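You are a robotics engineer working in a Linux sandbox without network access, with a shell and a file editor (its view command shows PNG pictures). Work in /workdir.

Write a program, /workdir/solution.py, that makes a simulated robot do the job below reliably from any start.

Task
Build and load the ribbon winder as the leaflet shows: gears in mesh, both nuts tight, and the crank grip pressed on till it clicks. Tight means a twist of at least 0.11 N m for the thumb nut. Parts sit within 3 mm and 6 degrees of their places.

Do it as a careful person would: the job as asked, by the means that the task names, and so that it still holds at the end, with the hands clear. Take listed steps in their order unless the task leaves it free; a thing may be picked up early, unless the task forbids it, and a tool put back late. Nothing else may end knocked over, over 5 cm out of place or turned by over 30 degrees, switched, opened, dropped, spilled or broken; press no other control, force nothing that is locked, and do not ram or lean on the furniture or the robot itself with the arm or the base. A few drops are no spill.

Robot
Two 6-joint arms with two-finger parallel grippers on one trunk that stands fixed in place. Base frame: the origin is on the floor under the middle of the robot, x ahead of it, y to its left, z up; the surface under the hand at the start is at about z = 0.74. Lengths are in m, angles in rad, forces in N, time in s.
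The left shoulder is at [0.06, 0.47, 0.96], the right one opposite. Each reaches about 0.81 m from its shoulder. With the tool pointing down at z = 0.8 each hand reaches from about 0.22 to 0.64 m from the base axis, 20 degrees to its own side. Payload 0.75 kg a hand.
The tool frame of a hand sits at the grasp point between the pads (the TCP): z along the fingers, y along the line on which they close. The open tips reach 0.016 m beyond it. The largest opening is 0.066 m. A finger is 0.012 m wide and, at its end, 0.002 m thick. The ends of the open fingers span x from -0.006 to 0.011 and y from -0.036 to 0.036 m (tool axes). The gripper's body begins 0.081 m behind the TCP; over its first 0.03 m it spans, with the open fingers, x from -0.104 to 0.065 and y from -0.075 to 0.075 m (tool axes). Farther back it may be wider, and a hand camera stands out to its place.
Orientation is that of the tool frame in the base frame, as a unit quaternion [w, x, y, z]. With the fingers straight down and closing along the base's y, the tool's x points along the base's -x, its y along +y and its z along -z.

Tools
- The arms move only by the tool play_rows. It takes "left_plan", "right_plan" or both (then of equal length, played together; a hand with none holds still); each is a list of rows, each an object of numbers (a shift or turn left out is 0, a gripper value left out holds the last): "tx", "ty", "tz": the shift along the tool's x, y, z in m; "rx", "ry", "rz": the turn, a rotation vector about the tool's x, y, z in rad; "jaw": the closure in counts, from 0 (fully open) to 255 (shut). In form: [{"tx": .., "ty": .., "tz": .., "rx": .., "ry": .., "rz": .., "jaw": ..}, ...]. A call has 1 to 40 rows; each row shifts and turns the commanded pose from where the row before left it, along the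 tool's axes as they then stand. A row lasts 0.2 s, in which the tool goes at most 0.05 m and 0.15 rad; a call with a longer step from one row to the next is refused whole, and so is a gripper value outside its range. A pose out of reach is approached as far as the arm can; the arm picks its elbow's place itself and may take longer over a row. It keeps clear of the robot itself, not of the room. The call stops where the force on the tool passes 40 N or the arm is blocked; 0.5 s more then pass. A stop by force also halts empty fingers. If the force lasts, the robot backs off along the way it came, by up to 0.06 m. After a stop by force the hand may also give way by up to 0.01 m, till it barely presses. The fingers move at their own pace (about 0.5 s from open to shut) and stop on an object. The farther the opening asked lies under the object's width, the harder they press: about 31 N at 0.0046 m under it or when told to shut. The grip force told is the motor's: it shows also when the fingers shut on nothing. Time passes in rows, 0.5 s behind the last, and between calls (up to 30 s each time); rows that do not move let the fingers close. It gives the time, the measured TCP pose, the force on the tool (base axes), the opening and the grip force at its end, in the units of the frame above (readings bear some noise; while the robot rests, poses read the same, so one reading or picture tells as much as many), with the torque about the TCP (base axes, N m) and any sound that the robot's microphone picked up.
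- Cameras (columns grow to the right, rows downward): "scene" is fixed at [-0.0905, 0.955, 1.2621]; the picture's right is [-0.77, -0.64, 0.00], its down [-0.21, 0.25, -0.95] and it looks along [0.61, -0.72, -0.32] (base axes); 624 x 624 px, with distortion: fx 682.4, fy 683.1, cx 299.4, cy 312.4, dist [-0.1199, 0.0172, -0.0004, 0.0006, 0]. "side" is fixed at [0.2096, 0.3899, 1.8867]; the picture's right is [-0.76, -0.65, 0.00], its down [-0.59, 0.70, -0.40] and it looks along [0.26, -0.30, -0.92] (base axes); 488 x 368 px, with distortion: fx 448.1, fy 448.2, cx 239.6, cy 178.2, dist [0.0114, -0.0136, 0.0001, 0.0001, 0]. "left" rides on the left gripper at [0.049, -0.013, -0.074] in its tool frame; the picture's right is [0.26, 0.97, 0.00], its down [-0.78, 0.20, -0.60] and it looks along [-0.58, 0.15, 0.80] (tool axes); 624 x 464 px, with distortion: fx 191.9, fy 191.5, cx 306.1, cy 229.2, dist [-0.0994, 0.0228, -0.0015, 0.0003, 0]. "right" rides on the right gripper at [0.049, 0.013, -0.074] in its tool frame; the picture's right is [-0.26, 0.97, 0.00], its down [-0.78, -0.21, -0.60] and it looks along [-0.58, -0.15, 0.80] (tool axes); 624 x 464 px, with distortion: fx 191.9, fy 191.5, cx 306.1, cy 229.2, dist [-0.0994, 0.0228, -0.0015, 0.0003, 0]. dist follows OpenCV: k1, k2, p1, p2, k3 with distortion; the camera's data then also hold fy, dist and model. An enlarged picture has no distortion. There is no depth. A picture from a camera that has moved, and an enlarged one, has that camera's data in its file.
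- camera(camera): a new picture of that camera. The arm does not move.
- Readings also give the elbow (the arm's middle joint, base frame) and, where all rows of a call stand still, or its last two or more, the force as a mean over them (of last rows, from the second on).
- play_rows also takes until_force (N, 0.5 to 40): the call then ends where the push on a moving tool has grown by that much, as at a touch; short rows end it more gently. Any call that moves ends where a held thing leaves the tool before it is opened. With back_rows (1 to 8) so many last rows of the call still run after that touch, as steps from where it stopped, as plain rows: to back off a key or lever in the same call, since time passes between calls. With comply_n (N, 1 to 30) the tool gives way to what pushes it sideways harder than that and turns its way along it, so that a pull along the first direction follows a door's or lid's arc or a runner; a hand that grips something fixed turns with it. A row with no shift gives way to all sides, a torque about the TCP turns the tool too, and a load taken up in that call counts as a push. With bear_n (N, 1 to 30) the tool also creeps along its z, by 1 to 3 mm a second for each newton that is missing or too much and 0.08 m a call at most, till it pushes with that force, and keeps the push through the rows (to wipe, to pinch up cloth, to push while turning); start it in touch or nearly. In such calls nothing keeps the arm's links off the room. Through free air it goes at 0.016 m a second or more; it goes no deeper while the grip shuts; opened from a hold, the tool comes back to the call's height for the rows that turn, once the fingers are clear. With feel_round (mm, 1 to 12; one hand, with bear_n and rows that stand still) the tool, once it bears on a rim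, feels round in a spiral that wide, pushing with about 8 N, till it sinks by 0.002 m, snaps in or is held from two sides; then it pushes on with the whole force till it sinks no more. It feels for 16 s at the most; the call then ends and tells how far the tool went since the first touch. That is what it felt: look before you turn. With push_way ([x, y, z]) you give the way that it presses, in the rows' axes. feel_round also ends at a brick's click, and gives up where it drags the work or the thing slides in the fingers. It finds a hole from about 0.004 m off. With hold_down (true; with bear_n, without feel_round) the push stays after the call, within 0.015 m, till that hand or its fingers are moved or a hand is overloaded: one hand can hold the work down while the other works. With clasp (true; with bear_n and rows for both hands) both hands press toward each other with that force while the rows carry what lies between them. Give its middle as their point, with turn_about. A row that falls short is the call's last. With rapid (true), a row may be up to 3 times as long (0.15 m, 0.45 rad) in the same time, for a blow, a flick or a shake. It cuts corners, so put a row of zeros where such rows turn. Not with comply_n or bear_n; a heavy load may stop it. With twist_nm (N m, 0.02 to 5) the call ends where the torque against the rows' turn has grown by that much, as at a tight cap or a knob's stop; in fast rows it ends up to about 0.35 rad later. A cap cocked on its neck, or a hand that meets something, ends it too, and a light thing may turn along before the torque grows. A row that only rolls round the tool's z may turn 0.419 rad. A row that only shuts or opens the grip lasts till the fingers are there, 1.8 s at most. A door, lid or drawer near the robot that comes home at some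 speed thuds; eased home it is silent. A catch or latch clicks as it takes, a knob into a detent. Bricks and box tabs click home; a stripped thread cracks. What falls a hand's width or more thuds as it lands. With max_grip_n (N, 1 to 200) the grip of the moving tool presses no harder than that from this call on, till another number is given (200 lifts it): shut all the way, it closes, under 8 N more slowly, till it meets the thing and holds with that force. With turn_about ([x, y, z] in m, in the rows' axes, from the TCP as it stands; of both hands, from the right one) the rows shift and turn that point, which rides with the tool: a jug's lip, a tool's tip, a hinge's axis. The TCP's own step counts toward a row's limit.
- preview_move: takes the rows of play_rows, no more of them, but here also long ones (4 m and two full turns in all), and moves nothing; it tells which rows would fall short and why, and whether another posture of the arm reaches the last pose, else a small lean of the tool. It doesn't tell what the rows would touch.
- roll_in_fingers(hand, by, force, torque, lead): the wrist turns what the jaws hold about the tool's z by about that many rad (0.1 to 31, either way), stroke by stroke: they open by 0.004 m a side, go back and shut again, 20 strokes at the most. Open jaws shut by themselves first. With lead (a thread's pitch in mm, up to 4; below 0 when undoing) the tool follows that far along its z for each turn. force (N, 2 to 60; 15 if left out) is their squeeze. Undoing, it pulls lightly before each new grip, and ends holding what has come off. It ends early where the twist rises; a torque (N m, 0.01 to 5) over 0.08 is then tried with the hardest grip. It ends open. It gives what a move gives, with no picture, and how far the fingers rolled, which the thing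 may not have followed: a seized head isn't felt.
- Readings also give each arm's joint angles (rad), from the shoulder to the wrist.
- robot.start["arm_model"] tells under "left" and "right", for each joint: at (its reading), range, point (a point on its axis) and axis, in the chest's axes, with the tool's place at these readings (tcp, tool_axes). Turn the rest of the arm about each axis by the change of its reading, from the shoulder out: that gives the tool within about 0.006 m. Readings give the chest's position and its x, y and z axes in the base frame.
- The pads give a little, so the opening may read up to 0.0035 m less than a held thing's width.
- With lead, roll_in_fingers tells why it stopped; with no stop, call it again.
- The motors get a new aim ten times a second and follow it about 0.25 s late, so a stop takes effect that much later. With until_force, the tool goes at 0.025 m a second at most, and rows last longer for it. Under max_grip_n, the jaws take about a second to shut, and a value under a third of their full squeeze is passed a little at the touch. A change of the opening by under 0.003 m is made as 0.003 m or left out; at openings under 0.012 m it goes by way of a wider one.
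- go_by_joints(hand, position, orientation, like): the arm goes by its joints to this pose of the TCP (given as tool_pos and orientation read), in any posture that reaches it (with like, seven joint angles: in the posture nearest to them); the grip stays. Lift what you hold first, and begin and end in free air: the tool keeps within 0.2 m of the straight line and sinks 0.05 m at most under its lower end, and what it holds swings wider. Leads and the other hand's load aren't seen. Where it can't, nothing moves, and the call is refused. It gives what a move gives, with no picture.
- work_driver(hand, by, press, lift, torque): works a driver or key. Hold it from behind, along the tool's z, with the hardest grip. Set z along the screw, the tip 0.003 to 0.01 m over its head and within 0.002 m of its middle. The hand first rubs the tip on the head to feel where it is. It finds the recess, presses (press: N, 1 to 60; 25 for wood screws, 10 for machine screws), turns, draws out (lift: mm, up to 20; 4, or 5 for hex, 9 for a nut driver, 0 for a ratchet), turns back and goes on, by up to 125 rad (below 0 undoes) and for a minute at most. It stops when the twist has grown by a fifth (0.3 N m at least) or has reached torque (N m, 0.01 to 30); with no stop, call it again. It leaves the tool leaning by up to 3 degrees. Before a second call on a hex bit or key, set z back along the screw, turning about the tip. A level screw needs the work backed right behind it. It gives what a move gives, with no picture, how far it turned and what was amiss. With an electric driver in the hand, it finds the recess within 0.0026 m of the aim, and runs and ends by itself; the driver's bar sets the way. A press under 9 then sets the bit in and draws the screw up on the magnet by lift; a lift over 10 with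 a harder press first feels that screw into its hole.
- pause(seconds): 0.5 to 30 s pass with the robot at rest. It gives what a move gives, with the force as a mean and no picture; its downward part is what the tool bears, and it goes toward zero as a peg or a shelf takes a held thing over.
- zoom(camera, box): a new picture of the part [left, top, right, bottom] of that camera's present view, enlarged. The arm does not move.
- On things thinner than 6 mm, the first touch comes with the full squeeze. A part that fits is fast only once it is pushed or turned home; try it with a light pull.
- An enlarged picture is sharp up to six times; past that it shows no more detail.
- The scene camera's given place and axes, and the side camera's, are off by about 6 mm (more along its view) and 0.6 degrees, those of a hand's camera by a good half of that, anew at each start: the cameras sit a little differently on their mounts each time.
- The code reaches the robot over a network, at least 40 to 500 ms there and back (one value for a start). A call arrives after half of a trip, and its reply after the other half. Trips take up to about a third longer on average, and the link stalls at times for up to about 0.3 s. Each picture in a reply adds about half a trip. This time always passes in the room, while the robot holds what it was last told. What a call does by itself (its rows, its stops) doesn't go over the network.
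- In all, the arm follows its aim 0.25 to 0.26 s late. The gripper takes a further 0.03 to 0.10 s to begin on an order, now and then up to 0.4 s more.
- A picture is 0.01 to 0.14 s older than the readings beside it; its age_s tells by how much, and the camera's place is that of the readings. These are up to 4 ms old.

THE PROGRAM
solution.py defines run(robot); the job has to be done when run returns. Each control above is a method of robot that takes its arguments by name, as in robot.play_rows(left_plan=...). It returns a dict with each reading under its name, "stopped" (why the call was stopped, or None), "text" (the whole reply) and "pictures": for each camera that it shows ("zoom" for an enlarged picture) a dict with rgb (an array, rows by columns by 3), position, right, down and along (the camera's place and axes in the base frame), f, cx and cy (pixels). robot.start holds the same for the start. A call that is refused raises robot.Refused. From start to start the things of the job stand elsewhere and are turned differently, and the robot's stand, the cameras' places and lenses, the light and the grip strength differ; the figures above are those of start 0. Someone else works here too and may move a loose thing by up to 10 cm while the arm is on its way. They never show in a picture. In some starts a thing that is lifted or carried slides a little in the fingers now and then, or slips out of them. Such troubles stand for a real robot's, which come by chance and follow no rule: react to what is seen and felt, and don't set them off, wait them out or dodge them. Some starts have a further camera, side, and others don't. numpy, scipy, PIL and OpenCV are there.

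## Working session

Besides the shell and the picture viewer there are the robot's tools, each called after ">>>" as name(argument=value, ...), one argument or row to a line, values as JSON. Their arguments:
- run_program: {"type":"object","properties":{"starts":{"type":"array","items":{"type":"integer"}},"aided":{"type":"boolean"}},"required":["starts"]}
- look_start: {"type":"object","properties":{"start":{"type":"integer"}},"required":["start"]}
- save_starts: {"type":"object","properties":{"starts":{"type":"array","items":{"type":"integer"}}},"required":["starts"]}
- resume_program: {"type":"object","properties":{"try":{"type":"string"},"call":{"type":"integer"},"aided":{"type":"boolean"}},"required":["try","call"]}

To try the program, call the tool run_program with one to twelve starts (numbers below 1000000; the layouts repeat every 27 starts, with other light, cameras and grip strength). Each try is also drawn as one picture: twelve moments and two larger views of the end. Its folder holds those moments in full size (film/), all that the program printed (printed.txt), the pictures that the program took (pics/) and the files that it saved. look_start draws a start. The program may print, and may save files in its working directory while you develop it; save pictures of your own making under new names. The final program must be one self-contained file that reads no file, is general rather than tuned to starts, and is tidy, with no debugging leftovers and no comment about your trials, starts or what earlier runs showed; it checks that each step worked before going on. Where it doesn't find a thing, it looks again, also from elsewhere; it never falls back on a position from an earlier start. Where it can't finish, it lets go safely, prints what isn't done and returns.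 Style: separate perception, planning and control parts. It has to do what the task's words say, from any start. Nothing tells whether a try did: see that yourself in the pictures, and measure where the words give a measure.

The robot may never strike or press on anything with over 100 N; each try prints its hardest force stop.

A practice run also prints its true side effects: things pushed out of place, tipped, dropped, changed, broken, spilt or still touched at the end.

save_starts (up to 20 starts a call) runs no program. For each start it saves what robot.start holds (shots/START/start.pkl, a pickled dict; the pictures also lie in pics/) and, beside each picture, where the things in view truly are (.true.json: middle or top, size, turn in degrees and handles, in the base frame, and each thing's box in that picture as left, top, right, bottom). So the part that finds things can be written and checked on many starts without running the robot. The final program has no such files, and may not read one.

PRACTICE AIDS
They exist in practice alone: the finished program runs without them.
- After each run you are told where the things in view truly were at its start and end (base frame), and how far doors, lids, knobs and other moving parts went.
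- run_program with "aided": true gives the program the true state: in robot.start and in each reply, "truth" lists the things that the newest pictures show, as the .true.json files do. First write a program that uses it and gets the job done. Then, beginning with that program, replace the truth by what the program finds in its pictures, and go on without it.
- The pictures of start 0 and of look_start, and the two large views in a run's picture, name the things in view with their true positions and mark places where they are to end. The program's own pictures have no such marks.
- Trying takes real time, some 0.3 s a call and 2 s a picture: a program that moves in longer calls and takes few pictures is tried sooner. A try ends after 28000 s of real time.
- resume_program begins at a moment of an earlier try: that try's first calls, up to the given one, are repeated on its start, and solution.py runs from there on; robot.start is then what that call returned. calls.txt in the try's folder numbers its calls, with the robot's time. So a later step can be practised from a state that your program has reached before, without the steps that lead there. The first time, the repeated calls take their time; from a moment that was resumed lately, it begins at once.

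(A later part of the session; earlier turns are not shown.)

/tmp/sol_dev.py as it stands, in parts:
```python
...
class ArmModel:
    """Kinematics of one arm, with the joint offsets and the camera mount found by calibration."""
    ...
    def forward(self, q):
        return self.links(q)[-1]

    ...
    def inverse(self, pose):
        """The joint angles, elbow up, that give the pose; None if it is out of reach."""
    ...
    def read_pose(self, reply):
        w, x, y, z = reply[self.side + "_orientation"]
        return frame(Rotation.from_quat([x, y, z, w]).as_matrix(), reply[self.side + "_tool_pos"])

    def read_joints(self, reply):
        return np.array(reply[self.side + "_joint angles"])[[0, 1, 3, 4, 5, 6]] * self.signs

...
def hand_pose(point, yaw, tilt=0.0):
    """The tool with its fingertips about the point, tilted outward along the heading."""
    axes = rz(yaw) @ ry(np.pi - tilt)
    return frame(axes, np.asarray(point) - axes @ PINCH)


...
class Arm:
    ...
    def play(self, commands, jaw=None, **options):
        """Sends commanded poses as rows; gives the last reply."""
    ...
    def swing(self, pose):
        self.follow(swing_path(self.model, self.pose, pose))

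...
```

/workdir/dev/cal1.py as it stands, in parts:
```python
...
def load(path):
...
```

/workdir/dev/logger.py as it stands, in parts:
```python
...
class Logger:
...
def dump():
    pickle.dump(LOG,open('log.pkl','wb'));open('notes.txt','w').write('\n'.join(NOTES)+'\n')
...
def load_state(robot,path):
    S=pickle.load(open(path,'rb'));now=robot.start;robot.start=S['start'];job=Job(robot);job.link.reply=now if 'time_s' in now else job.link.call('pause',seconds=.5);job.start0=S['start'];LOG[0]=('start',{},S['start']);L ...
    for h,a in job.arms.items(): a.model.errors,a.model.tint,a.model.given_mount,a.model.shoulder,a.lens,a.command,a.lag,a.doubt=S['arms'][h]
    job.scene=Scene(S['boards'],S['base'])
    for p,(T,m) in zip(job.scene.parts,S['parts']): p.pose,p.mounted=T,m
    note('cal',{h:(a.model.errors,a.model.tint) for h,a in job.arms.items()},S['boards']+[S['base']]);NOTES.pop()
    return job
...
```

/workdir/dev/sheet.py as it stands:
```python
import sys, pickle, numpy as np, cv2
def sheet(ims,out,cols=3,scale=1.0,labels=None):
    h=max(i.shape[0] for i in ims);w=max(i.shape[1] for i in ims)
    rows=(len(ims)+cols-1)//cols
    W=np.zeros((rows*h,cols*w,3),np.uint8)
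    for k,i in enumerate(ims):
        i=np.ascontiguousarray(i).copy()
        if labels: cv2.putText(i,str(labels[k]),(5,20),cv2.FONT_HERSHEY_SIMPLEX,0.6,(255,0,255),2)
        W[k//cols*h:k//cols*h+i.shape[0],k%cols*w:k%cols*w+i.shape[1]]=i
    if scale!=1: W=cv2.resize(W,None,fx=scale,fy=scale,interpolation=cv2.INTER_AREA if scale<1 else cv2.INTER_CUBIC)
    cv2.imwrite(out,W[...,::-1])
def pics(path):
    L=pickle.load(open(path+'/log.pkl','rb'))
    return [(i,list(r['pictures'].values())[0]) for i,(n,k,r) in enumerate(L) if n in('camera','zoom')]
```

```bash
cd /workdir; cat src/50_plan.py; cat dev/logger.py dev/e8.py dev/e9.py dev/show.py dev/trace.py dev/load.py dev/build.sh
```

```text
# ======================================================================================
# Planning
# ======================================================================================

MARGINS = (0.012, 0.006, 0.003, 0.0015)
OPENING = 0.016
RELEASE = 0.008
UPRIGHT_REACH = 0.565


def hand_pose(point, yaw, tilt=0.0):
    """The tool with its fingertips about the point, tilted outward along the heading."""
    axes = rz(yaw) @ ry(np.pi - tilt)
    return frame(axes, np.asarray(point) - axes @ PINCH)


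def between(start, end, share):
    return twisted(start, twist_between(start, end) * share)


@functools.cache
def gripper_skin(millimetres):
    """Points all over the gripper at that opening, in the tool frame."""
    fingers = [hull.skin(step) for hull, step in zip(finger_hulls(millimetres * MM), (1.5 * MM, 4 * MM) * 2)]
    return np.vstack(fingers + [hull.skin(5 * MM) for hull in BODY_HULLS]).astype(np.float32)


class Room:
    """Tells how near a pose brings the gripper, coming from above, to what a relief holds."""

    def __init__(self, relief, margins=MARGINS):
        self.relief, self.top = relief, relief.heights.max()
        self.grown = {margin: cv2.dilate(relief.heights, disc(margin, MAP_STEP)) for margin in margins}

    def clearance(self, pose, gap, load=np.zeros((0, 3)), headroom=1.2 * MM):
        points = apply(pose, np.vstack([gripper_skin(round(min(gap, FULL_GAP) / MM)), load]))
        points = points[points[:, 2] < self.top + headroom]
        cells = self.relief.cells(points)
        return next((margin for margin, heights in self.grown.items()
                     if (points[:, 2] > heights[cells] + headroom).all()), 0)


def strain(model, pose, lift=0.07):
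    """How awkward the arm's posture is at the pose and above it; infinite where it can't get there."""
    worst = 0
    for height in (0, lift):
        q = model.inverse(raised(pose, height))
        if q is None or (abs(q - JOINT_RANGE.mean(1)) > np.ptp(JOINT_RANGE, axis=1) / 2 - 0.08).any() or q[4] < 0.15:
            return np.inf
        worst = max(worst, 8 * max(0, 0.95 - q[2]) ** 2 + 0.15 * q[5] ** 2 + 0.5 * q[3] ** 2 + 4 * max(0, 0.5 - q[4]))
    return worst


def pose_cost(model, room, pose, gap, own=None):
    """The cost of having the open gripper at the pose: posture, tilt and nearness to things."""
    tilt = np.arccos(np.clip(-pose[2, 2], -1, 1))
    if tilt > 56 * DEG or abs(pose[2, 1]) > 0.5:
        return np.inf
    cost = strain(model, pose) + tilt ** 2 + 8 * pose[2, 1] ** 2
    if cost == np.inf or own and not (own.clearance(pose, gap) and own.clearance(pose, gap - OPENING + RELEASE)):
        return np.inf
    clearance = room.clearance(pose, gap)
    return cost + 0.005 / clearance if clearance else np.inf


@dataclass
class Move:
    """How one arm takes a part and puts it somewhere."""
    cost: float
    side: str
    width: float
    take: np.ndarray       # the tool's poses
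    put: np.ndarray
    goal: np.ndarray       # the part's pose when it is put


def grasps(part, coaxial):
    """Ways to pinch a part, each as the tool's pose in the part's frame and the width pinched."""
    width, height = np.array(part.pinch) * MM
    if coaxial:
        return [(hand_pose((-PINCH[0], 0, height - 1.5 * MM), 0), width)]
    tilts = range(0, 51, 10) if lean_of(part.pose) < 10 * DEG else range(-140, 141, 10)
    ways = [(hand_pose(height * UP, 0, tilt * DEG) @ shift(0, 0, 1.5 * MM), width) for tilt in tilts]
    if part.shape is GRIP:
        across = frame(rot((np.pi / 2, 0, 0)), part.middle)
        ways += [(across @ hand_pose((0, 0, 0), yaw), 2 * part.middle[2]) for yaw in (0, np.pi)]
    return ways


def plan_move(scene, models, part, goals, coaxial=False):
    """The cheapest way to bring a part to one of the goals, each a pose with a cost of its own."""
    room, alone = Room(scene.relief([part])), Relief(0)
    alone.add_points(apply(part.pose, part.shape.skin))
    own = Room(alone, MARGINS[-1:])
    spins = [frame(rz(angle)) for angle in np.arange(-180, 180, 12) * DEG]
    moves = []
    for model, (grasp, width) in itertools.product(models, grasps(part, coaxial)):
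        gap = width + OPENING
        takes = [part.pose @ spin @ grasp for spin in spins]
        costs = [pose_cost(model, room, take, gap, own) for take in takes]
        if goals and min(costs) < min((move.cost for move in moves), default=np.inf):
            cost, goal = min(((extra + pose_cost(model, room, goal @ spin @ grasp, gap), goal @ spin)
                              for goal, extra in goals for spin in spins), key=lambda put: put[0])
            moves.append(Move(min(costs) + cost, model.side, width, takes[np.argmin(costs)], goal @ grasp, goal))
    return min((move for move in moves if move.cost < np.inf), key=lambda move: move.cost, default=None)


def aligned(tool, held, goal):
    """The tool's pose, changed as little as can be, that puts the held part's origin and axis at the goal's."""
    axes = tool[:3, :3] @ held[:3, :3]
    return frame(turn_onto(axes[:, 2], goal[:3, 2]) @ axes, goal[:3, 3]) @ inv(held)


def plan_look(scene, models, point):
    """An arm and a pose of its tool from which its camera sees the point well."""
    room = Room(scene.relief())
    options = [(model, hand_pose(point + height * UP, bearing(point - model.shoulder), tilt * DEG) @ shift(0, 0, -back))
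               for model in models for height in (0.03, 0.06) for tilt in (0, 15, 30, 45) for back in (0.01, 0.05)]
    costs = [pose_cost(model, room, pose, FULL_GAP) + 20 * norm(pose[:3, 3] - point) for model, pose in options]
    if min(costs) == np.inf:
        raise Trouble("a thing lies out of reach")
    model, pose = options[np.argmin(costs)]
    return model.side, pose


def staging_spots(scene, models, part, keep_out):
    """A few free, flat places, each with a cost for how unhandy it is for the right arm."""
    ground, patch = scene.ground(), disc(0.045, MAP_STEP)
    rough = cv2.dilate(scene.relief([part]).heights, patch) - cv2.erode(ground.heights, patch)
    spots = ground_grid(0, 0.015, ((0.26, 0.6), (-0.5, 0.45))).reshape(-1, 3)
    spots[:, 2] = ground.under(spots)
    spots = spots[(rough[ground.cells(spots)] < MM) & scene.holds(spots) & ~plate_covers(scene.base, spots, 0.05)]
    spots = spots[~keep_out(spots, 0.05)]
    away = norm((spots - models[0].shoulder)[:, :2])
    costs = 8 * abs(away - 0.47) + 30 * np.maximum(away - 0.53, 0) + 2 * norm((spots - scene.base[:3, 3])[:, :2])
    chosen = []
    for index in np.argsort(costs):
        if all(norm(spots[index] - other) > 0.1 for other, _ in chosen):
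            chosen.append((spots[index], costs[index]))
    return chosen


def lying_goals(scene, models, part, spot):
    """Ways to lay the crank grip at the spot, each with the cost of then taking it so that it can be stood up."""
    room, goals = Room(scene.relief([part])), []
    for yaw in np.arange(0, 360, 30) * DEG:
        goal = frame(rz(yaw) @ ry(89 * DEG), spot + 7 * MM * UP) @ shift(*-part.middle)
        takes = [goal @ hand_pose(part.pinch[1] * MM * UP, spin, tilt * DEG) for spin in (0, np.pi) for tilt in (-40, 50)]
        goals.append((goal, min(pose_cost(model, room, take, 0.03) for model in models for take in takes)))
    return [goal for goal in goals if goal[1] < np.inf]


def plan_staging(scene, models, part, keep_out):
    """A move that stands the part upright near the robot or, failing that, lays the crank grip out for it."""
    spots = staging_spots(scene, models, part, keep_out)
    for some in (spots[:3], spots[3:]):
        move = plan_move(scene, models, part, [(shift(*spot), cost) for spot, cost in some])
        if move is None and part.shape is GRIP:
            move = plan_move(scene, models, part, [(goal, cost + then) for spot, cost in some[:3]
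                                                   for goal, then in lying_goals(scene, models, part, spot)])
        if move:
            return move
    return None


def plate_covers(pose, points, margin):
    local = apply(inv(pose), points)[..., :2]
    return norm(np.maximum(abs(local) - np.array(PLATE_SIZE[:2]) * MM / 2, 0)) < margin


def base_in_reach(models, base, slack=0.0):
    """Whether the right hand reaches both studs from straight above, and the left its posts at a slant."""
    posts = apply(base, np.array([[x, 0, 0] for x in (CRANK_X, SPINDLE_X, SUPPLY_X)]) * MM)
    right, left = (norm((posts - model.shoulder)[:, :2]) for model in models)
    return right[:2].max() < UPRIGHT_REACH - 0.01 + slack and left[1:].max() < 0.68 + slack


def plan_drag(scene, models):
    """Poses of the base along the way to where the hands reach its posts, clear of the boards."""
    rims = np.vstack([apply(board, BOARD.points) for board in scene.boards])
    corners = np.array(rectangle(*PLATE_SIZE)) * MM
    start, ways = scene.base, []
    for x, y in ground_grid(0, 0.01, ((0.27, 0.46), (-0.16, 0.08))).reshape(-1, 3)[:, :2]:
        end = frame(start[:3, :3], (x, y, start[2, 3]))
        if base_in_reach(models, end) and apply(end, corners)[:, 0].min() > NEAR_EDGE + 0.02:
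            for bend in (0, 0.5, 1):
                knee = frame(start[:3, :3], start[:3, 3] + (bend * (x - start[0, 3]), 0, 0))
                way = [between(a, b, share) for a, b in ((start, knee), (knee, end)) for share in (0.25, 0.5, 0.75, 1)]
                tight = sum(plate_covers(pose, rims, margin).any() / margin
                            for pose in way[1:] if pose[0, 3] < start[0, 3] - 0.01 for margin in (0.002, 0.012, 0.03))
                ways.append((norm(end[:3, 3] - start[:3, 3]) + 0.01 * bend + 0.0003 * tight, way))
    if not ways:
        raise Trouble("there is no place for the base within reach")
    return min(ways, key=lambda way: way[0])[1]


def plan_towing_grasp(scene, models):
    """The arm and the tool's pose for pulling the base by its tall shaft, as low as can be."""
    room = Room(scene.relief())
    shaft = apply(scene.base, (SPINDLE_X * MM, 0, 0))
    options = []
    for model, height, turn, tilt in itertools.product(models, (36, 44, 52, 62), range(-30, 31, 10), range(0, 51, 5)):
        heading = bearing(shaft - model.shoulder) + turn * DEG
        pose = hand_pose(shaft + height * MM * UP, heading, tilt * DEG) @ shift(0, 0, 8 * MM)
        options.append((pose_cost(model, room, pose, 0.024) + height / 15 + (turn / 30) ** 2, model.side, pose))
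    cost, side, pose = min(options, key=lambda option: option[0])
    if cost == np.inf:
        raise Trouble("the base is out of reach")
    return side, pose


def towing_pose(model, grasp, start, base):
    """The tool's pose, from its grasp of the base at the start, when the base has come to a new pose."""
    shaft = (SPINDLE_X * MM, 0, 0)
    turn = bearing(apply(base, shaft) - model.shoulder) - bearing(apply(start, shaft) - model.shoulder)
    return shift(*apply(base, shaft)[:2], 0) @ frame(rz(turn)) @ shift(*-apply(start, shaft)[:2], 0) @ grasp


def eased(count):
    """Shares of a way for so many rows at full speed, with a gentle start and end."""
    steps = np.r_[0.4, np.ones(max(0, count - 1)), 0.5, 0.2] if count > 1 else np.array([0.7, 0.3])
    return np.cumsum(steps) / steps.sum()


def joints_for(model, pose):
    q = model.inverse(pose)
    if q is None:
        raise Trouble(f"the {model.side} arm cannot reach that far")
    return q


def joints_toward(model, pose):
    """Joint angles for the pose or, where the arm would be all but stretched, for one nearer the shoulder."""
    wrist = pose[:3, 3] - HAND * pose[:3, 2] - model.shoulder
    excess = norm(wrist[:2]) - np.sqrt(0.6035 ** 2 - wrist[2] ** 2)
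    return joints_for(model, shift(*(-max(0, excess) * unit(wrist[:2])), 0) @ pose)


def straight_path(model, start, end, step):
    """Joint angles, row by row, that take the tool straight from one pose to another."""
    whole = twist_between(start, end)
    count = int(max(norm(whole[3:]) / step, norm(whole[:3]) / (5 * step))) + 1
    return [joints_toward(model, between(start, end, share)) for share in eased(count)]


def swing_path(model, start, end):
    """Joint angles, row by row, that turn evenly while the fingertips change their height evenly."""
    first, last = joints_toward(model, start), joints_toward(model, end)
    heights = apply(start, PINCH)[2], apply(end, PINCH)[2]
    rough = [model.forward(q) for q in np.linspace(first, last, 9)]
    lengths = sum(norm(twist_between(a, b).reshape(2, 3)) for a, b in itertools.pairwise(rough))
    path = []
    for share in eased(int(max(lengths / [0.12, 0.035])) + 1):
        q = first + (last - first) * share
        passed = model.forward(q)
        level = joints_toward(model, raised(passed, np.interp(share, (0, 1), heights) - apply(passed, PINCH)[2]))
        path.append(q if abs(level - q).max() > 0.5 else level)
    return path


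def plan_travel(model, room, start, end, gap, load=np.zeros((0, 3))):
    """A path up from one pose, across as low as is safe, and down to another."""
    tips = apply(start, PINCH)[2], apply(end, PINCH)[2]
    for level in min(tips) + np.arange(0, 0.2, 0.015):
        up, over = (raised(pose, max(0, level - tip)) for pose, tip in zip((start, end), tips))
        across = swing_path(model, up, over)
        poses = [model.forward(q) for a, b in itertools.pairwise(across) for q in (a, (a + b) / 2)]
        if all(room.clearance(pose, gap, load, 0.012) == MARGINS[0] for pose in poses):
            return ((straight_path(model, start, up, 0.015) if level > tips[0] else []) + across
                    + (straight_path(model, over, end, 0.015) if level > tips[1] else []))
    raise Trouble("there is no free way for the arm")

import pickle
LOG=[]
class Logger:
    def __init__(s,robot):
        s._r=robot;s.start=robot.start;s.Refused=robot.Refused;LOG.append(('start',{},robot.start));s.n=0
    def __getattr__(s,n):
        def f(**k):
            r=getattr(s._r,n)(**k);LOG.append((n,k,r));s.n+=1;return r
        return f
def _f(a):
    if isinstance(a,np.ndarray) and a.shape==(4,4): return '<%.1f %.1f %.1f y%.0f l%.1f>'%(*(a[:3,3]/MM),yaw_of(a)/DEG,lean_of(a)/DEG)
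    if isinstance(a,np.ndarray) and a.shape==(6,): return '(%.1f %.1f %.1f|%.1f %.1f %.1f)'%(*(a[:3]/DEG),*(a[3:]/MM))
    if isinstance(a,np.ndarray) and a.shape==(3,): return '[%.1f %.1f %.1f]'%tuple(a/MM if abs(a).max()<.2 else a)
    if isinstance(a,float): return '%.4g'%a
    return str(a)
NOTES=[]
def note(*a):
    LOG.append(('note',a,None));NOTES.append('%d %s'%(sum(l[0] not in('note','start') for l in LOG),' '.join(map(_f,a))))
def dump():
    pickle.dump(LOG,open('log.pkl','wb'));open('notes.txt','w').write('\n'.join(NOTES)+'\n')
def save_state(job,name):
    n=sum(l[0] not in('note','start') for l in LOG);sc=job.scene;note('state',name)
    pickle.dump(dict(arms={h:(a.model.errors,a.model.tint,a.model.given_mount,a.model.shoulder,a.lens,a.command,a.lag,a.doubt) for h,a in job.arms.items()},boards=sc.boards,base=sc.base,parts=[(p.pose,p.mounted) for p in sc.parts],start=job.start0),open('state_%s.pkl'%name,'wb'))
def load_state(robot,path):
    S=pickle.load(open(path,'rb'));now=robot.start;robot.start=S['start'];job=Job(robot);job.link.reply=now if 'time_s' in now else job.link.call('pause',seconds=.5);job.start0=S['start'];LOG[0]=('start',{},S['start']);LOG.append(('pause',{},job.link.reply))
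    for h,a in job.arms.items(): a.model.errors,a.model.tint,a.model.given_mount,a.model.shoulder,a.lens,a.command,a.lag,a.doubt=S['arms'][h]
    job.scene=Scene(S['boards'],S['base'])
    for p,(T,m) in zip(job.scene.parts,S['parts']): p.pose,p.mounted=T,m
    note('cal',{h:(a.model.errors,a.model.tint) for h,a in job.arms.items()},S['boards']+[S['base']]);NOTES.pop()
    return job
def begin(robot):
    job=Job(robot);job.start0=robot.start;job.survey()
    note('cal',{h:(a.model.errors,a.model.tint) for h,a in job.arms.items()},job.scene.boards+[job.scene.base]);NOTES.pop();save_state(job,'survey');return job
def run(robot):
    robot=Logger(robot)
    try:
        job=begin(robot)
        job.bring_base();save_state(job,'base')
        for p in job.scene.parts[:5]: job.mount(p);save_state(job,p.name.split()[0])
        job.use('right');job.use('left')
    except Exception:
        import traceback;print(traceback.format_exc()[-700:])
    finally: dump()
def run(robot):
    robot=Logger(robot)
    try:
        job=load_state(robot,'/workdir/runs/012_start1/state_small.pkl');a=job.arms['right']
        a.swing(hand_pose([.38,-.03,.87],1.0,.2));q=a.model.inverse(a.command)
        for j,d,st in((0,.003,.001),(1,.02,.001),(2,.005,.002)):
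            note('joint',j);s=0
            seq=[]
            for sg in(1,-1,1):
                s+=sg*(d*(.7 if not seq else 1.5));seq.append(s)
                for i in range(12): s+=sg*(st if j!=1 or i>6 else .0025);seq.append(s)
            for s in seq: a.play([a.model.forward(q+np.eye(6)[j]*s)])
            note('still');job.link.call('pause',seconds=3);job.link.call('pause',seconds=3)
            q[j]+=s-d;a.play([a.model.forward(q)])
    except Exception:
        import traceback;print(traceback.format_exc()[-700:])
    finally: dump()
# show.py run [first_call last_call]: overlays of each fit on its picture
from load import *
def shots(path,lo=0,hi=9999,kinds=('examine','held','base','check')):
    M,V,poses,L=load_views(path);kit={p.name:p for p in make_kit()};ims=[];lab=[];calls=np.cumsum([l[0] not in('note','start') for l in L])
    for v in V:
        if not lo<=calls[v.i]<=hi: continue
        items=[];name=''
        for n,a,r in L[v.i+1:]:
            if n!='note': break
            if a[0] in kinds:
                T=[x for x in a if isinstance(x,np.ndarray) and x.shape==(4,4)]
                if T: items.append((shown_edges(v,BASE if a[0]=='base' else kit[a[1]].shape,T[0])[1],(255,0,255) if a[0]=='base' else (0,255,0)));name+=a[0]+' '
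        if items or lo>0: ims.append(draw(v,items));lab.append('%d %s'%(calls[v.i],name))
    return ims,lab
if __name__=='__main__':
    a=sys.argv;ims,lab=shots(a[1],*map(int,a[2:4]));n=len(ims);c=1 if n==1 else 2 if n<=4 else 3 if n<=9 else 4
    sheet(ims,'/tmp/a.png',c,float(a[4]) if len(a)>4 else min(1,2.3/c),lab)
from load import *
M,V,poses,L=load_views(sys.argv[1]);lo,hi=map(int,sys.argv[2:4]);n=0;h=sys.argv[4];name=sys.argv[5] if len(sys.argv)>5 else None
for nm,a,r in L:
    if nm in('note','start'): continue
    n+=1
    if lo<=n<=hi and 'time_s' in r:
        t=[(*x['centre'],x.get('yaw'),x.get('tilt')) for x in r.get('truth',[]) if x['name']==name];T=M[h].true_pose(r)
        print(n,nm[:5],r['time_s'],np.round(apply(T,PINCH)/MM,1),'%.1f'%(np.arccos(-T[2,2])/DEG),r[h+'_finger_gap'],r[h+'_gripper_force'],r[h+'_wrist_force'],*t,r['stopped'] or '')
import sys,glob,pickle,time; sys.path.insert(0,'/workdir/dev')
from sheet import sheet
def source(upto=99): return ''.join(open(f).read() for f in sorted(glob.glob('/workdir/src/*.py')) if int(f.split('/')[-1][:2])<=upto)
open('/tmp/sol_dev.py','w').write(source()); sys.path.insert(0,'/tmp')
import sol_dev; sol_dev.note=lambda *a:None
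from sol_dev import *
np.set_printoptions(suppress=True,linewidth=190,precision=2)
def load_survey(path):
    L=pickle.load(open(path+'/log.pkl','rb'));S=L[0][2];M={h:ArmModel(h,S) for h in SIDES};V=[];F={};th={};last=S
    for n,a,r in L:
        if r and 'time_s' in r: last=r
        if r and 'truth' in r: 
            c={}
            for t in r['truth']: c.setdefault(t['name'],[]).append(t)
            for k in c:
                if len(c[k])>=len(th.get(k,[])): th[k]=c[k]
        if n=='camera': V.append(View(r['pictures'][a['camera']],M[a['camera']],last))
        if n=='zoom' and a['camera'] not in F: F[a['camera']]=View(r['pictures']['zoom'],M[a['camera']],last)
    return M,V,F,th
def draw(v,items,scale=1,mask=False):
    im=np.clip(v.image,0,255).astype(np.uint8)
    if mask:
        g=np.dstack(np.meshgrid(np.arange(v.size[0]*1.),np.arange(v.size[1]*1.)));im[~v.clear(g,5),2]+=70
    im=cv2.resize(im,None,fx=scale,fy=scale,interpolation=cv2.INTER_CUBIC)
    for px,col in items:
        for u in px: cv2.circle(im,tuple(np.round(((u+.5)*scale-.5)*8).astype(int).tolist()),6,col,-1,cv2.LINE_AA,3)
    return im
def calib(p):
    M,V,F,th=load_survey(p);ok=[calibrate_mount(F[h]) for h in M]
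    for v in V: v.update()
    for h in M: balance_white(M[h],[v for v in V if v.model is M[h]])
    return M,V,F,th,calibrate_arms(list(M.values()),list(F.values()),V),ok
def plot(series,w=760,h=160):
    im=np.full((h,w,3),255,np.uint8);lo=min(np.min(s) for s in series)-1;hi=max(np.max(s) for s in series)+1
    for g in np.arange(np.ceil(lo/10)*10,hi,10): y=int((hi-g)/(hi-lo)*h);cv2.line(im,(0,y),(w,y),(220,220,220));cv2.putText(im,'%d'%g,(0,y),0,.35,(0,0,0))
    for s,c in zip(series,((0,0,255),(255,0,0),(0,160,0))):
        P=np.c_[np.linspace(20,w-5,len(s)),(hi-np.array(s))/(hi-lo)*h].astype(np.int32);cv2.polylines(im,[P],False,c,1,cv2.LINE_AA)
        for p in P: cv2.circle(im,tuple(p.tolist()),2,c,-1)
    return im
def load_views(path):
    "all views of a run with the logged calibration; each has .tag (last note) and .i"
    L=pickle.load(open(path+'/log.pkl','rb'));S=L[0][2];M={h:ArmModel(h,S) for h in SIDES};last=S;V=[];tag=None;poses=None
    for n,a,r in L:
        if n=='note' and a[0]=='cal':
            poses=a[2]
            for h in M: M[h].errors,M[h].tint=a[1][h]
    for i,(n,a,r) in enumerate(L):
        if n=='note': tag=a
        elif 'time_s' in r: last=r
        if n in('camera','zoom') and a['camera'] in M:
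            v=View(list(r['pictures'].values())[0],M[a['camera']],last);v.tag=tag;v.i=i;v.kind=n;V.append(v)
    return M,V,poses,L
cd /workdir; cat src/*.py dev/logger.py dev/$1.py > solution.py; python -m py_compile solution.py && rm -rf __pycache__
```

```bash
cd /workdir; ls runs runs/012_start1 runs/012_start1/pics | head -80; cat runs/012_start1/notes.txt; ls shots pics | head -50
```

```text
runs:
002_start0
003_start0
004_start1
004_start6
005_start13
005_start3
005_start6
005_start7
006_start13
007_start0
007_start1
007_start10
007_start2
007_start3
007_start4
007_start5
007_start7
007_start8
007_start9
008_start1
008_start4
009_start1
009_start4
010_start1
011_start1
012_start1
013_start1

runs/012_start1:
calls.txt
film
film.png
log.pkl
notes.txt
pics
printed.txt
solution.py
state_base.pkl
state_geared.pkl
state_large.pkl
state_small.pkl
state_survey.pkl

runs/012_start1/pics:
000_left.json
000_left.png
000_right.json
000_right.png
000_scene.json
000_scene.png
000_side.json
000_side.png
004_zoom.json
004_zoom.png
006_right.json
006_right.png
009_right.json
009_right.png
011_right.json
011_right.png
014_right.json
014_right.png
016_right.json
016_right.png
019_right.json
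019_right.png
023_zoom.json
023_zoom.png
025_left.json
025_left.png
028_left.json
028_left.png
030_left.json
030_left.png
033_left.json
033_left.png
035_left.json
035_left.png
038_left.json
30 state survey
34 base 0.77 <540.9 7.9 739.9 y-114 l0.3>
36 gap 0.0059
37 haul (-0.6 0.8 1.2|-10.8 4.9 0.0) (-0.3 0.4 0.6|-5.4 2.5 0.0) [17.3 12.4 -0.1] 0.0059 None
38 haul (-0.2 0.5 1.0|-11.4 7.6 0.1) (-0.4 0.7 1.1|-11.1 6.3 0.1) [19.4 8.9 -0.3] 0.0059 None
39 haul (0.1 0.2 1.0|-11.0 8.9 0.1) (-0.3 0.8 1.6|-16.6 10.7 0.1) [19.4 7.1 0.8] 0.0059 None
40 haul (0.2 0.2 0.5|-8.6 7.1 0.3) (-0.2 0.9 1.8|-20.9 14.3 0.2) [16.0 2.4 1.1] 0.0059 None
41 haul (0.6 0.1 0.6|-5.4 3.7 0.5) (0.0 1.0 2.2|-23.6 16.1 0.5) [17.0 4.2 -0.3] 0.0059 None
42 haul (-0.1 0.2 -0.4|-3.4 1.6 0.5) (-0.0 1.1 2.0|-25.3 16.9 0.7) [16.1 1.5 3.6] 0.0059 None
43 haul (0.0 0.1 -0.1|0.3 -0.7 0.8) (-0.0 1.1 1.9|-25.1 16.5 1.1) [15.7 3.9 0.9] 0.0055 None
44 haul (-0.0 0.0 0.2|1.2 -3.2 1.3) (-0.0 1.1 2.0|-24.5 14.9 1.8) [15.5 6.0 -0.2] 0.0059 None
45 haul (0.3 -0.5 -0.4|6.1 -5.2 0.9) (0.2 0.9 1.8|-21.5 12.3 2.3) [14.8 8.6 0.0] 0.0059 None
46 haul (-0.2 -0.3 -0.7|5.9 -6.2 1.0) (0.0 0.7 1.4|-18.5 9.2 2.7) [12.3 7.4 -1.1] 0.0059 None
47 haul (-0.4 -0.2 -1.4|15.4 -10.7 0.8) (-0.1 0.6 0.7|-10.8 3.9 3.1) [8.8 15.0 0.8] 0.0059 None
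48 haul (-0.3 -0.3 -2.2|18.3 -11.1 1.0) (-0.3 0.5 -0.4|-1.6 -1.7 3.6) [5.7 16.1 -1.0] 0.0059 None
49 haul (0.3 -0.2 -1.2|15.4 -9.0 0.8) (-0.1 0.4 -0.9|6.0 -6.2 4.0) [4.2 15.0 0.4] 0.0059 None
50 haul (0.2 -0.5 -1.5|10.9 -3.5 0.7) (-0.0 0.2 -1.7|11.5 -8.0 4.3) [-3.1 9.2 0.4] 0.0059 None
55 base 0.79 <372.8 -17.7 741.0 y-124 l0.3>
55 state base
58 examine large gear 0.59 <609.1 -208.9 755.5 y-92 l0.2>
66 take large gear (-0.1 0.0 -0.1|0.3 -0.4 3.8)
67 gap 0.0207
70 held large gear 0.54 <333.4 -78.6 802.6 y-76 l0.3>
70 base 0.78 <373.0 -17.5 739.7 y-124 l0.3> (0.1 -0.0 0.4|0.2 0.2 -1.3)
75 offer [0.6 0.1 3.6]
77 lower 28 [-1.6 -0.1 24.5] [0.8 -0.2 0.5]
79 lower 9 [-0.6 -0.5 4.5] [-1.9 -5.4 -1.4]
81 lower -1 [-0.8 -0.3 -0.5] [-3.0 -3.5 4.1]
84 state large
87 examine small gear 0.73 <614.2 -313.5 754.2 y0 l0.1>
93 take small gear (-0.1 -0.1 0.0|0.5 -0.5 1.0)
94 gap 0.0148
97 held small gear 0.64 <360.7 -38.1 781.7 y44 l0.4>
97 base 0.65 <372.4 -18.0 740.0 y-124 l0.0> (0.1 -0.3 -0.1|-0.6 -0.5 0.3)
102 offer [1.1 0.2 2.8]
103 lower 11 [0.7 0.2 11.2] [-2.4 -4.0 -1.4]
104 lower 9 [0.2 0.2 9.6] [0.0 1.2 -0.6]
109 lower -1 [-0.5 0.3 -0.2] [-5.8 -8.8 9.6]
112 state small
116 examine geared spindle 0.7 <617.2 244.4 755.2 y0 l0.3>
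121 take geared spindle (0.3 0.1 0.0|-0.2 1.8 0.9)
122 gap 0.009
125 held geared spindle 0.71 <377.5 -11.4 839.1 y-28 l1.3>
125 base 0.59 <373.2 -17.3 740.3 y-124 l0.3> (-0.2 0.2 -0.1|0.8 0.7 0.4)
130 offer [-0.1 1.0 3.1]
133 lower 66 [2.0 7.0 71.6] [2.4 -3.6 7.0]
135 lower 47 [5.2 15.5 70.1] [5.0 -6.7 15.9]
137 lower 9 [10.9 29.6 62.9] [4.0 -3.8 23.9]
139 lower -1 [11.7 29.4 42.8] [9.8 -14.1 17.5]
142 state geared
145 examine empty core 0.6 <530.3 239.6 753.7 y0 l1.5>
153 take empty core (0.3 0.2 -0.0|-1.7 0.9 0.8)
154 gap 0.0234
pics:

shots:
0
1
10
11
12
13
14
15
16
17
18
19
2
3
4
5
6
7
8
9
```

View /workdir/start0/pics/000_side.png

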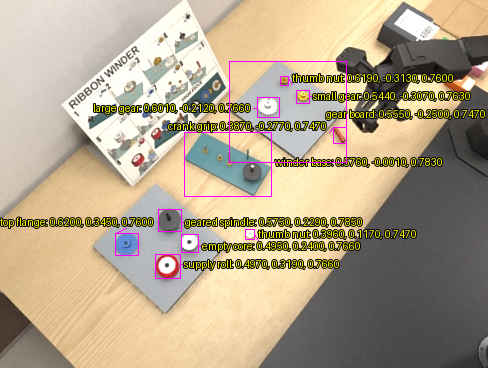

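```bash
cd /workdir; cat > dev/e10.py <<'E'
def run(robot):
    robot=Logger(robot)
    try:
        job=load_state(robot,'/workdir/runs/012_start1/state_small.pkl');a=job.arms['right']
        a.swing(hand_pose([.38,-.03,.87],1.0,.3));q=a.model.inverse(a.command)
        rd=lambda:a.model.inverse(a.model.read_pose(job.link.reply))
        for j,d,R in((0,.003,.008),(2,.005,.012),(2,.005,.025),(4,.005,.025),(3,.004,.025)):
            out=[];oth=[];q0=rd()
            for i in range(10):
                s=max(0,i-3)*.0005*(2 if j>2 else 1);e=np.eye(6)[j]
                a.play([a.model.forward(q+e*x) for x in (s-d-R,s-d-R,s+d,s+d,s)])
                out.append((rd()[j]-q[j]-s)*1000)
            print(j,R,np.round(out,1),'others',np.round((rd()-q0)*1000,1))
        print({k:v for k,v in job.link.reply.items() if k.startswith('right')})
    except Exception:
        import traceback;print(traceback.format_exc()[-700:])
    finally: dump()
E
sh dev/build.sh e10; python dev/trace.py runs/012_start1 118 140 left 'geared spindle'
```

```text
118 play_ 236.4 [616.8 243.2 821.5] 20.0 0.0261 0.0 [3.7, -1.0, 0.8] (0.62, 0.248, 0.785, -88.0, 0) 
119 play_ 237.9 [618.  244.5 820.2] 20.4 0.0261 0.1 [2.7, -1.2, -0.5] (0.62, 0.248, 0.785, -88.0, 0) 
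120 play_ 240.7 [617.  243.5 801.8] 20.2 0.0261 0.1 [0.0, 0.2, 1.1] (0.62, 0.248, 0.785, -88.0, 0) 
121 play_ 242.6 [617.7 242.4 798.9] 20.5 0.0261 0.1 [-1.1, -0.6, -0.1] (0.62, 0.248, 0.785, -88.0, 0) 
122 play_ 243.7 [618.  242.3 798.9] 20.6 0.009 27.6 [5.8, -2.1, 0.4] (0.619, 0.246, 0.786, -88.0, 0) 
123 play_ 245.9 [615.1 242.8 809.3] 19.4 0.009 27.9 [1.6, -0.4, -2.4] (0.616, 0.247, 0.796, -88.0, 1) 
124 play_ 251.5 [377.5 -12.7 882.6] 20.3 0.009 27.7 [-4.6, 6.5, -2.1] (0.381, -0.01, 0.87, -116.0, 1) 
126 play_ 254.1 [378.  -12.9 872. ] 19.6 0.009 27.5 [-2.0, 4.6, -1.6] (0.381, -0.01, 0.859, -116.0, 1) 
127 play_ 255.6 [378.6 -13.9 872.5] 19.9 0.009 27.2 [0.2, -0.4, -0.9] (0.382, -0.011, 0.86, -116.0, 0) 
128 play_ 257.1 [379.  -14.1 872.1] 20.2 0.009 27.9 [1.7, -2.9, -0.6] (0.382, -0.011, 0.86, -116.0, 0) 
129 play_ 258.6 [379.6 -13.4 871.9] 20.0 0.009 27.8 [0.6, 0.3, -0.8] (0.383, -0.011, 0.859, -116.0, 0) 
130 play_ 260.1 [378.8 -13.5 871.9] 19.9 0.009 28.2 [-3.1, 3.9, -1.5] (0.382, -0.01, 0.859, -116.0, 0) 
131 play_ 262.3 [380.4 -15.7 868.8] 20.7 0.009 28.3 [2.1, -3.5, 6.7] (0.383, -0.013, 0.856, -117.0, 1) 
132 play_ 264.7 [382.2 -17.9 868.5] 21.6 0.009 27.9 [4.5, -6.5, 6.4] (0.384, -0.014, 0.856, -117.0, 4) 
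133 play_ 267.0 [381.9 -17.7 868.5] 21.5 0.009 28.2 [2.4, -3.6, 7.0] (0.384, -0.014, 0.856, -117.0, 4) 
134 play_ 269.9 [384.6 -21.4 867.3] 23.2 0.009 27.7 [2.4, -3.6, 11.6] (0.386, -0.017, 0.856, -118.0, 7) 
135 play_ 273.2 [386.1 -23.5 866.9] 24.0 0.009 28.2 [5.0, -6.7, 15.9] (0.387, -0.018, 0.855, -118.0, 9) 
136 play_ 277.9 [392.2 -31.3 861.8] 27.0 0.009 28.2 [3.8, -4.0, 21.8] (0.391, -0.024, 0.852, -119.0, 20) 
137 play_ 282.8 [393.1 -33.7 859.5] 27.6 0.009 28.4 [4.0, -3.8, 23.9] (0.392, -0.026, 0.851, -120.0, 23) 
138 play_ 287.9 [394.  -34.6 857.3] 27.9 0.009 28.0 [7.8, -9.3, 23.9] (0.393, -0.027, 0.85, -120.0, 26) 
139 play_ 293.4 [392.7 -34.7 839.5] 27.1 0.009 28.3 [9.8, -14.1, 17.5] (0.396, -0.032, 0.841, -128.0, 53) 
140 play_ 294.4 [392.7 -32.3 835.9] 26.6 0.0257 0.0 [10.1, -12.6, 16.8] (0.395, -0.028, 0.84, -126.0, 52) 
```

>>> resume_program(
  try="012_start1",
  call=112,
  aided=true,
)

```text
start 1: the program ran to its end; ended at 310 s after 51 calls; force stops 0; side effects: none; picture: runs/014_start1/film.png
truly, at the start (base frame, m): winder base middle [0.545, 0.011, 0.783], turned -114.0 degrees; large gear middle [0.615, -0.205, 0.766], turned -90.0 degrees; small gear middle [0.62, -0.31, 0.763], turned -90.0 degrees; geared spindle middle [0.62, 0.248, 0.785], turned -88.0 degrees; empty core middle [0.532, 0.243, 0.766], turned -96.0 degrees; top flange middle [0.616, 0.353, 0.76], turned -88.0 degrees; supply roll middle [0.537, 0.33, 0.766], turned -104.0 degrees; thumb nut middle [0.44, -0.257, 0.76], turned -3.0 degrees; thumb nut middle [0.532, -0.26, 0.76], turned -123.0 degrees; crank grip middle [0.385, -0.268, 0.747], turned -176.0 degrees; gear board middle [0.555, -0.25, 0.747], turned -90.0 degrees; spool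 board middle [0.553, 0.296, 0.747], turned -88.0 degrees
truly, at the end (base frame, m): winder base middle [0.376, -0.015, 0.783], turned -124.0 degrees; large gear middle [0.337, -0.076, 0.765], turned -79.0 degrees; small gear middle [0.363, -0.035, 0.762], turned -45.0 degrees; geared spindle middle [0.62, 0.248, 0.785], turned -88.0 degrees; empty core middle [0.532, 0.243, 0.766], turned -96.0 degrees; top flange middle [0.616, 0.353, 0.76], turned -88.0 degrees; supply roll middle [0.537, 0.33, 0.766], turned -104.0 degrees; thumb nut middle [0.44, -0.257, 0.76], turned -3.0 degrees; thumb nut middle [0.532, -0.26, 0.76], turned -123.0 degrees; crank grip middle [0.385, -0.268, 0.747], turned -176.0 degrees; gear board middle [0.555, -0.25, 0.747], turned -90.0 degrees; spool board middle [0.553, 0.296, 0.747], turned -88.0 degrees; winder leaflet middle [0.818, 0.059, 0.873], turned -94.0 degrees
0 0.008 [3.2 1.2 0.6 0.9 1.  0.6 0.7 2.1 1.3 2.4] others [ 0.6 -1.8 -1.  -1.9 -0.9 -1.1]
2 0.012 [ -3.9  -5.2 -10.3  -4.2  -2.3  -3.1   0.3  -0.3  -5.3  -6.5] others [-3.7 -0.7 -2.1 -0.4  2.7  5.6]
2 0.025 [-10.1 -10.6  -3.7 -15.8 -10.5  -7.3  -8.5  -5.1  -4.3  -8.1] others [ 0.6 -0.  -1.6 -1.  -4.9  0.1]
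4 0.025 [ 2.6  2.5  0.2 -0.5 -0.3  2.5 -5.   6.7  2.7  3. ] others [-1.6  0.9 -1.   2.5  6.7 -6.4]
3 0.025 [ -5.  -10.6 -13.4  -1.2  -7.2  -9.3 -12.3  -9.7  -5.8  -3.7] others [ 0.2 -1.5  1.8  9.9 -6.6 -1.5]
{'right_tool_pos': [0.3807, -0.0233, 0.8944], 'right_orientation': [0.151, -0.458, 0.871, 0.091], 'right_wrist_force': [-1.3, 0.0, -0.2], 'right_ft_torque': [-0.01, -0.05, 0.0], 'right_finger_gap': 0.0316, 'right_gripper_force': 0.0, 'right_joint angles': [0.937, 0.522, 0.0, 1.419, 0.038, 0.848, -0.051], 'right_elbow': [0.1788, -0.3078, 1.19], "right joints allow a turn about the tool's z of": [2.967, -2.967]}
```

```bash
cd /workdir; cat > dev/t.py <<'E'
from load import *
L=pickle.load(open('runs/014_start1/log.pkl','rb'));M=ArmModel('right',L[0][2]);q0=None
for n,a,r in L[2:]:
    if n=='play_rows':
        q=M.read_joints(r);q0=q if q0 is None else q0
        print(r['time_s'],np.round((q-q0)*1000),np.round((M.inverse(M.read_pose(r))-q)*1000,1),r['right_tool_pos'],r['right_wrist_force'])
print(r['text'])
E
python dev/t.py
```

```text
224.4 [0. 0. 0. 0. 0. 0.] [-0.3 -0.9  0.6  1.5  0.   0.9] [0.3789, -0.0244, 0.8911] [-1.8, -2.9, -0.9]
226.2 [ 0.  0.  0. -1. -2.  0.] [-1.9 -0.7 -0.   2.1  0.7 -0.5] [0.3799, -0.0246, 0.8913] [-0.7, -1.6, -1.0]
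227.8 [-4. -1.  0.  2. -5. -3.] [ 0.1 -0.2  0.8  0.9  0.6  1.3] [0.3808, -0.0248, 0.8915] [-1.1, -1.6, -1.7]
229.5 [-4. -1. -2.  4. -4. -5.] [-0.5 -0.6  1.9  1.6  0.1  1.3] [0.3809, -0.0246, 0.892] [1.9, 1.9, 0.6]
231.2 [-4. -1. -5.  0.  3.  0.] [-0.2 -2.2  2.5  2.9 -2.  -1.9] [0.381, -0.0248, 0.8934] [-1.9, -2.8, -0.5]
232.9 [-4. -1. -3.  4. -5. -3.] [ 0.4 -1.3  2.4 -2.4 -3.5  3.1] [0.3816, -0.0238, 0.8929] [0.5, -0.2, -0.6]
234.6 [-4. -1. -3.  4. -4. -1.] [ 0.5 -0.2 -0.6 -0.1  1.4 -0.8] [0.3811, -0.0238, 0.8929] [-0.4, 0.0, -0.5]
236.3 [-2. -1. -3.  0. -4. -3.] [-0.9 -0.8  1.   1.2 -0.5 -1.3] [0.3811, -0.0239, 0.8928] [2.4, 3.3, 0.7]
238.0 [ 0. -1. -3.  0.  0. -1.] [-1.  -1.6  1.3  2.5 -0.4 -2. ] [0.3796, -0.0238, 0.8929] [-3.3, -4.0, -1.4]
239.7 [-2. -1. -2.  4. -4. -3.] [ 0.7 -2.6  3.4 -1.5 -3.2  1.4] [0.38, -0.0236, 0.8928] [3.0, 4.3, 0.2]
241.3 [ 0. -1. -2. -1.  0.  0.] [ 0.3 -1.7  1.6  0.6 -0.9 -0.2] [0.3792, -0.0239, 0.8925] [0.9, 0.9, 0.8]
243.0 [-4. -1. -3.  4. -2. -7.] [ 0.4 -1.   0.2  1.  -0.4 -0. ] [0.3809, -0.0239, 0.8931] [1.8, 3.7, 0.5]
244.7 [-4. -1. -5. -1. -2.  4.] [ 0.5 -1.4  0.8  0.3  0.2  1.3] [0.3817, -0.0241, 0.8937] [3.7, 3.7, 1.3]
246.4 [ -4.  -1. -12.  -1.   3.   6.] [ 0.2 -1.5  2.7  1.8 -2.5 -2.7] [0.3823, -0.0232, 0.8954] [2.5, 3.4, 0.8]
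248.1 [-4. -1. -7. -1.  2.  0.] [ 0.3 -2.6  3.8  1.4 -3.6 -0.1] [0.3815, -0.0243, 0.894] [2.6, 4.1, 1.4]
249.9 [-4. -1. -2.  2.  0. -1.] [ 0.7 -1.3  1.2  0.6 -1.6  0.1] [0.3806, -0.0246, 0.8925] [-2.5, -2.6, -1.6]
251.6 [-4. -1. -3.  6. -2. -3.] [-0.1 -2.1  1.9  1.7 -0.2 -1.4] [0.3805, -0.0242, 0.8931] [1.2, 3.4, 0.8]
253.2 [-4. -1.  2.  2. -5. -3.] [ 1.2 -1.7  0.9 -0.4 -2.   2. ] [0.3805, -0.0246, 0.8918] [0.7, -0.8, -0.6]
255.1 [-4. -1.  0.  6. -2. -5.] [-0.4 -2.6  2.7  1.2 -1.  -2.2] [0.3801, -0.0251, 0.8921] [-1.0, -1.6, -1.1]
256.8 [-4. -1. -3.  2.  0. -7.] [-0.6 -2.2  1.2  1.  -1.4  0.1] [0.3813, -0.0247, 0.8933] [-0.8, -1.7, -0.4]
258.6 [-4. -1. -5.  2.  3.  2.] [ 0.6 -2.4  2.5 -2.9 -1.2  3.5] [0.381, -0.025, 0.8934] [-1.8, -1.6, -0.3]
260.2 [ -4.  -1. -12.  -1.   3.   4.] [ 0.  -2.6  2.9  0.8 -3.4 -0.3] [0.3826, -0.0232, 0.896] [2.8, 3.1, 0.8]
261.9 [ -4.  -1. -10.   0.   3.  -1.] [ 0.1 -2.   0.4  2.3  0.3  1.7] [0.3819, -0.0234, 0.8956] [-1.1, -0.5, -0.6]
263.6 [-4. -1. -5. -1. -4.  0.] [ 0.6 -2.4  2.3 -1.3 -2.1  3.4] [0.3821, -0.0239, 0.894] [1.5, 1.5, -0.5]
265.5 [ -2.  -1. -16.  -1.   5.   2.] [-0.5 -2.6  1.2 -0.1  0.3  3.7] [0.3824, -0.0223, 0.8976] [1.9, 3.0, 1.9]
267.2 [ -2.  -1. -10.  -1.   0.   4.] [-0.9 -2.5  1.   0.3 -0.7  1. ] [0.3822, -0.0229, 0.8959] [1.9, 4.4, 0.9]
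268.9 [-2. -1. -7. -1. -2.  4.] [-1.1 -2.2  1.7  1.6 -0.9  0.1] [0.3817, -0.0234, 0.8946] [-1.5, -2.6, -1.2]
270.6 [-2. -1. -9.  4.  2. -5.] [-0.6 -2.4  3.  -1.1 -1.8  2.1] [0.381, -0.0233, 0.8948] [0.5, 0.2, -0.2]
272.2 [-4. -1. -3.  4. -2. -7.] [ 0.1 -1.7  0.9  1.1 -0.5 -0.3] [0.3809, -0.0241, 0.8932] [3.1, 4.0, 0.9]
273.9 [-4. -3. -2.  2. -4.  0.] [ 1.2 -0.1  1.2 -2.3 -0.7  2.9] [0.3811, -0.0242, 0.8931] [-0.5, -1.3, 0.2]
275.6 [-4. -1. -5. -1. -2.  2.] [ 1.2 -2.4  0.9 -0.9 -1.1  3.6] [0.3817, -0.0238, 0.8943] [3.0, 3.3, 1.0]
277.3 [-4. -3. -5. -1. -4.  2.] [ 1.1  0.   0.2 -0.9  1.3  3.5] [0.3818, -0.0237, 0.8943] [1.2, 1.3, 0.5]
279.0 [-2. -3. -5. -3. -4.  6.] [-0.7 -0.1  0.5  1.   1.1 -0.3] [0.3817, -0.0237, 0.8943] [-0.5, -1.7, -0.5]
280.7 [-2. -3. -5.  2. -4.  6.] [-0.9 -0.5  1.3  0.5 -1.2 -1.1] [0.3814, -0.0232, 0.8944] [-0.9, -0.9, -1.2]
282.4 [-2. -3. -5.  2. -7. -5.] [-1.1  0.3 -0.4  1.6  1.1  0.1] [0.3817, -0.0227, 0.8946] [-2.3, -0.8, 0.6]
284.1 [-4. -3. -5.  2. -2. -1.] [ 0.9 -0.7  2.1 -0.3 -2.6 -0.2] [0.3814, -0.0236, 0.8942] [-2.2, -2.9, -0.7]
285.7 [-4. -3. -7.  0.  0. -1.] [ 0.5 -0.6  2.9  0.6 -0.9  0.1] [0.3815, -0.0241, 0.8943] [-1.9, -2.4, -0.6]
287.4 [-4. -3. -3.  0. -7. -3.] [-0.  -0.3  0.8  1.4 -0.3 -0.8] [0.382, -0.0237, 0.8939] [0.3, 1.6, 0.2]
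289.2 [-4. -3. -3.  2.  7. -5.] [-0.1 -1.   1.5  1.1 -1.6  1.4] [0.3803, -0.0256, 0.8932] [-0.4, -0.8, 1.2]
290.9 [-4. -3. -5.  0.  5. -1.] [-0.2 -0.3  2.1  0.5 -2.7  0.4] [0.3812, -0.0251, 0.8935] [-1.6, -2.2, -1.8]
292.6 [-4. -3. -5.  0.  3. -1.] [-0.4  0.5 -0.1  0.6  0.6  0.2] [0.3815, -0.0249, 0.8937] [0.8, 1.3, -0.5]
294.3 [-4. -3. -3.  2. -7.  0.] [-0.9 -0.8  1.5  1.2 -1.4 -1.1] [0.3822, -0.0238, 0.894] [3.1, 4.4, 0.7]
296.0 [-4. -3. -2. -3. -7.  2.] [ 0.1 -0.8  1.5  0.6 -1.   2.7] [0.3822, -0.0243, 0.8936] [-1.5, -1.8, -1.6]
297.7 [-4. -3. -3. -5. -5.  6.] [ 0.9 -0.9  2.2 -0.2 -1.7  0.9] [0.3821, -0.0244, 0.8937] [2.8, 3.4, -0.7]
299.4 [-4. -3. -3.  6. -5. -5.] [-0.1 -1.6  3.6  1.  -3.8 -0.1] [0.3811, -0.0236, 0.8938] [-1.3, -0.9, -0.9]
301.1 [-4. -3. -3.  2. -5. -3.] [ 0.3 -0.9  1.5 -0.  -0.8  1.1] [0.3815, -0.0239, 0.8939] [0.9, 1.7, 1.0]
302.9 [-4. -3. -3.  2. -5. -3.] [ 0.3 -1.2  2.  -1.1 -2.8  1.6] [0.3818, -0.0238, 0.894] [1.8, 2.8, 0.7]
304.6 [-4. -3. -3. -1. -5. -1.] [ 0.3 -0.6  1.2 -0.1 -1.5 -1.1] [0.382, -0.024, 0.8939] [2.2, 2.7, 0.0]
306.3 [-4. -3. -3.  2. -2.  0.] [ 0.3 -1.4  2.9  0.5 -2.9  0.6] [0.3811, -0.0243, 0.8936] [-3.0, -3.4, -1.0]
307.9 [-4. -3. -3.  7. -2.  0.] [ 0.9 -1.3  0.6  0.4 -0.5  1.3] [0.3804, -0.0235, 0.8942] [-2.2, -3.3, -1.4]
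309.6 [-4. -3. -5.  7. -2.  0.] [-0.2 -1.   1.8  3.5 -1.  -2.3] [0.3807, -0.0233, 0.8944] [-1.3, 0.0, -0.2]
time_s: 309.6
left_tool_pos: [0.3013, 0.4526, 1.017]
left_orientation: [0.006, -0.053, 0.999, 0.001]
left_wrist_force: [0.3, 0.6, -0.5]
left_ft_torque: [-0.02, -0.04, 0.0]
left_finger_gap: 0.0659
left_gripper_force: 0.1
left_joint angles: [0.075, -0.384, 0.0, 2.101, -0.003, 1.414, 0.18]
left_elbow: [0.0031, 0.4739, 1.26]
right_tool_pos: [0.3807, -0.0233, 0.8944]
right_orientation: [0.151, -0.458, 0.871, 0.091]
right_wrist_force: [-1.3, 0.0, -0.2]
right_ft_torque: [-0.01, -0.05, 0.0]
right_finger_gap: 0.0316
right_gripper_force: 0.0
right_joint angles: [0.937, 0.522, 0.0, 1.419, 0.038, 0.848, -0.051]
right_elbow: [0.1788, -0.3078, 1.19]
right joints allow a turn about the tool's z of: [2.967, -2.967]
chest position: [-0.0001, -0.0001, 0.9601]
chest axes: [[1.0, 0.0, 0.0], [0.0, 1.0, 0.0], [0.0, 0.0, 1.0]]
```

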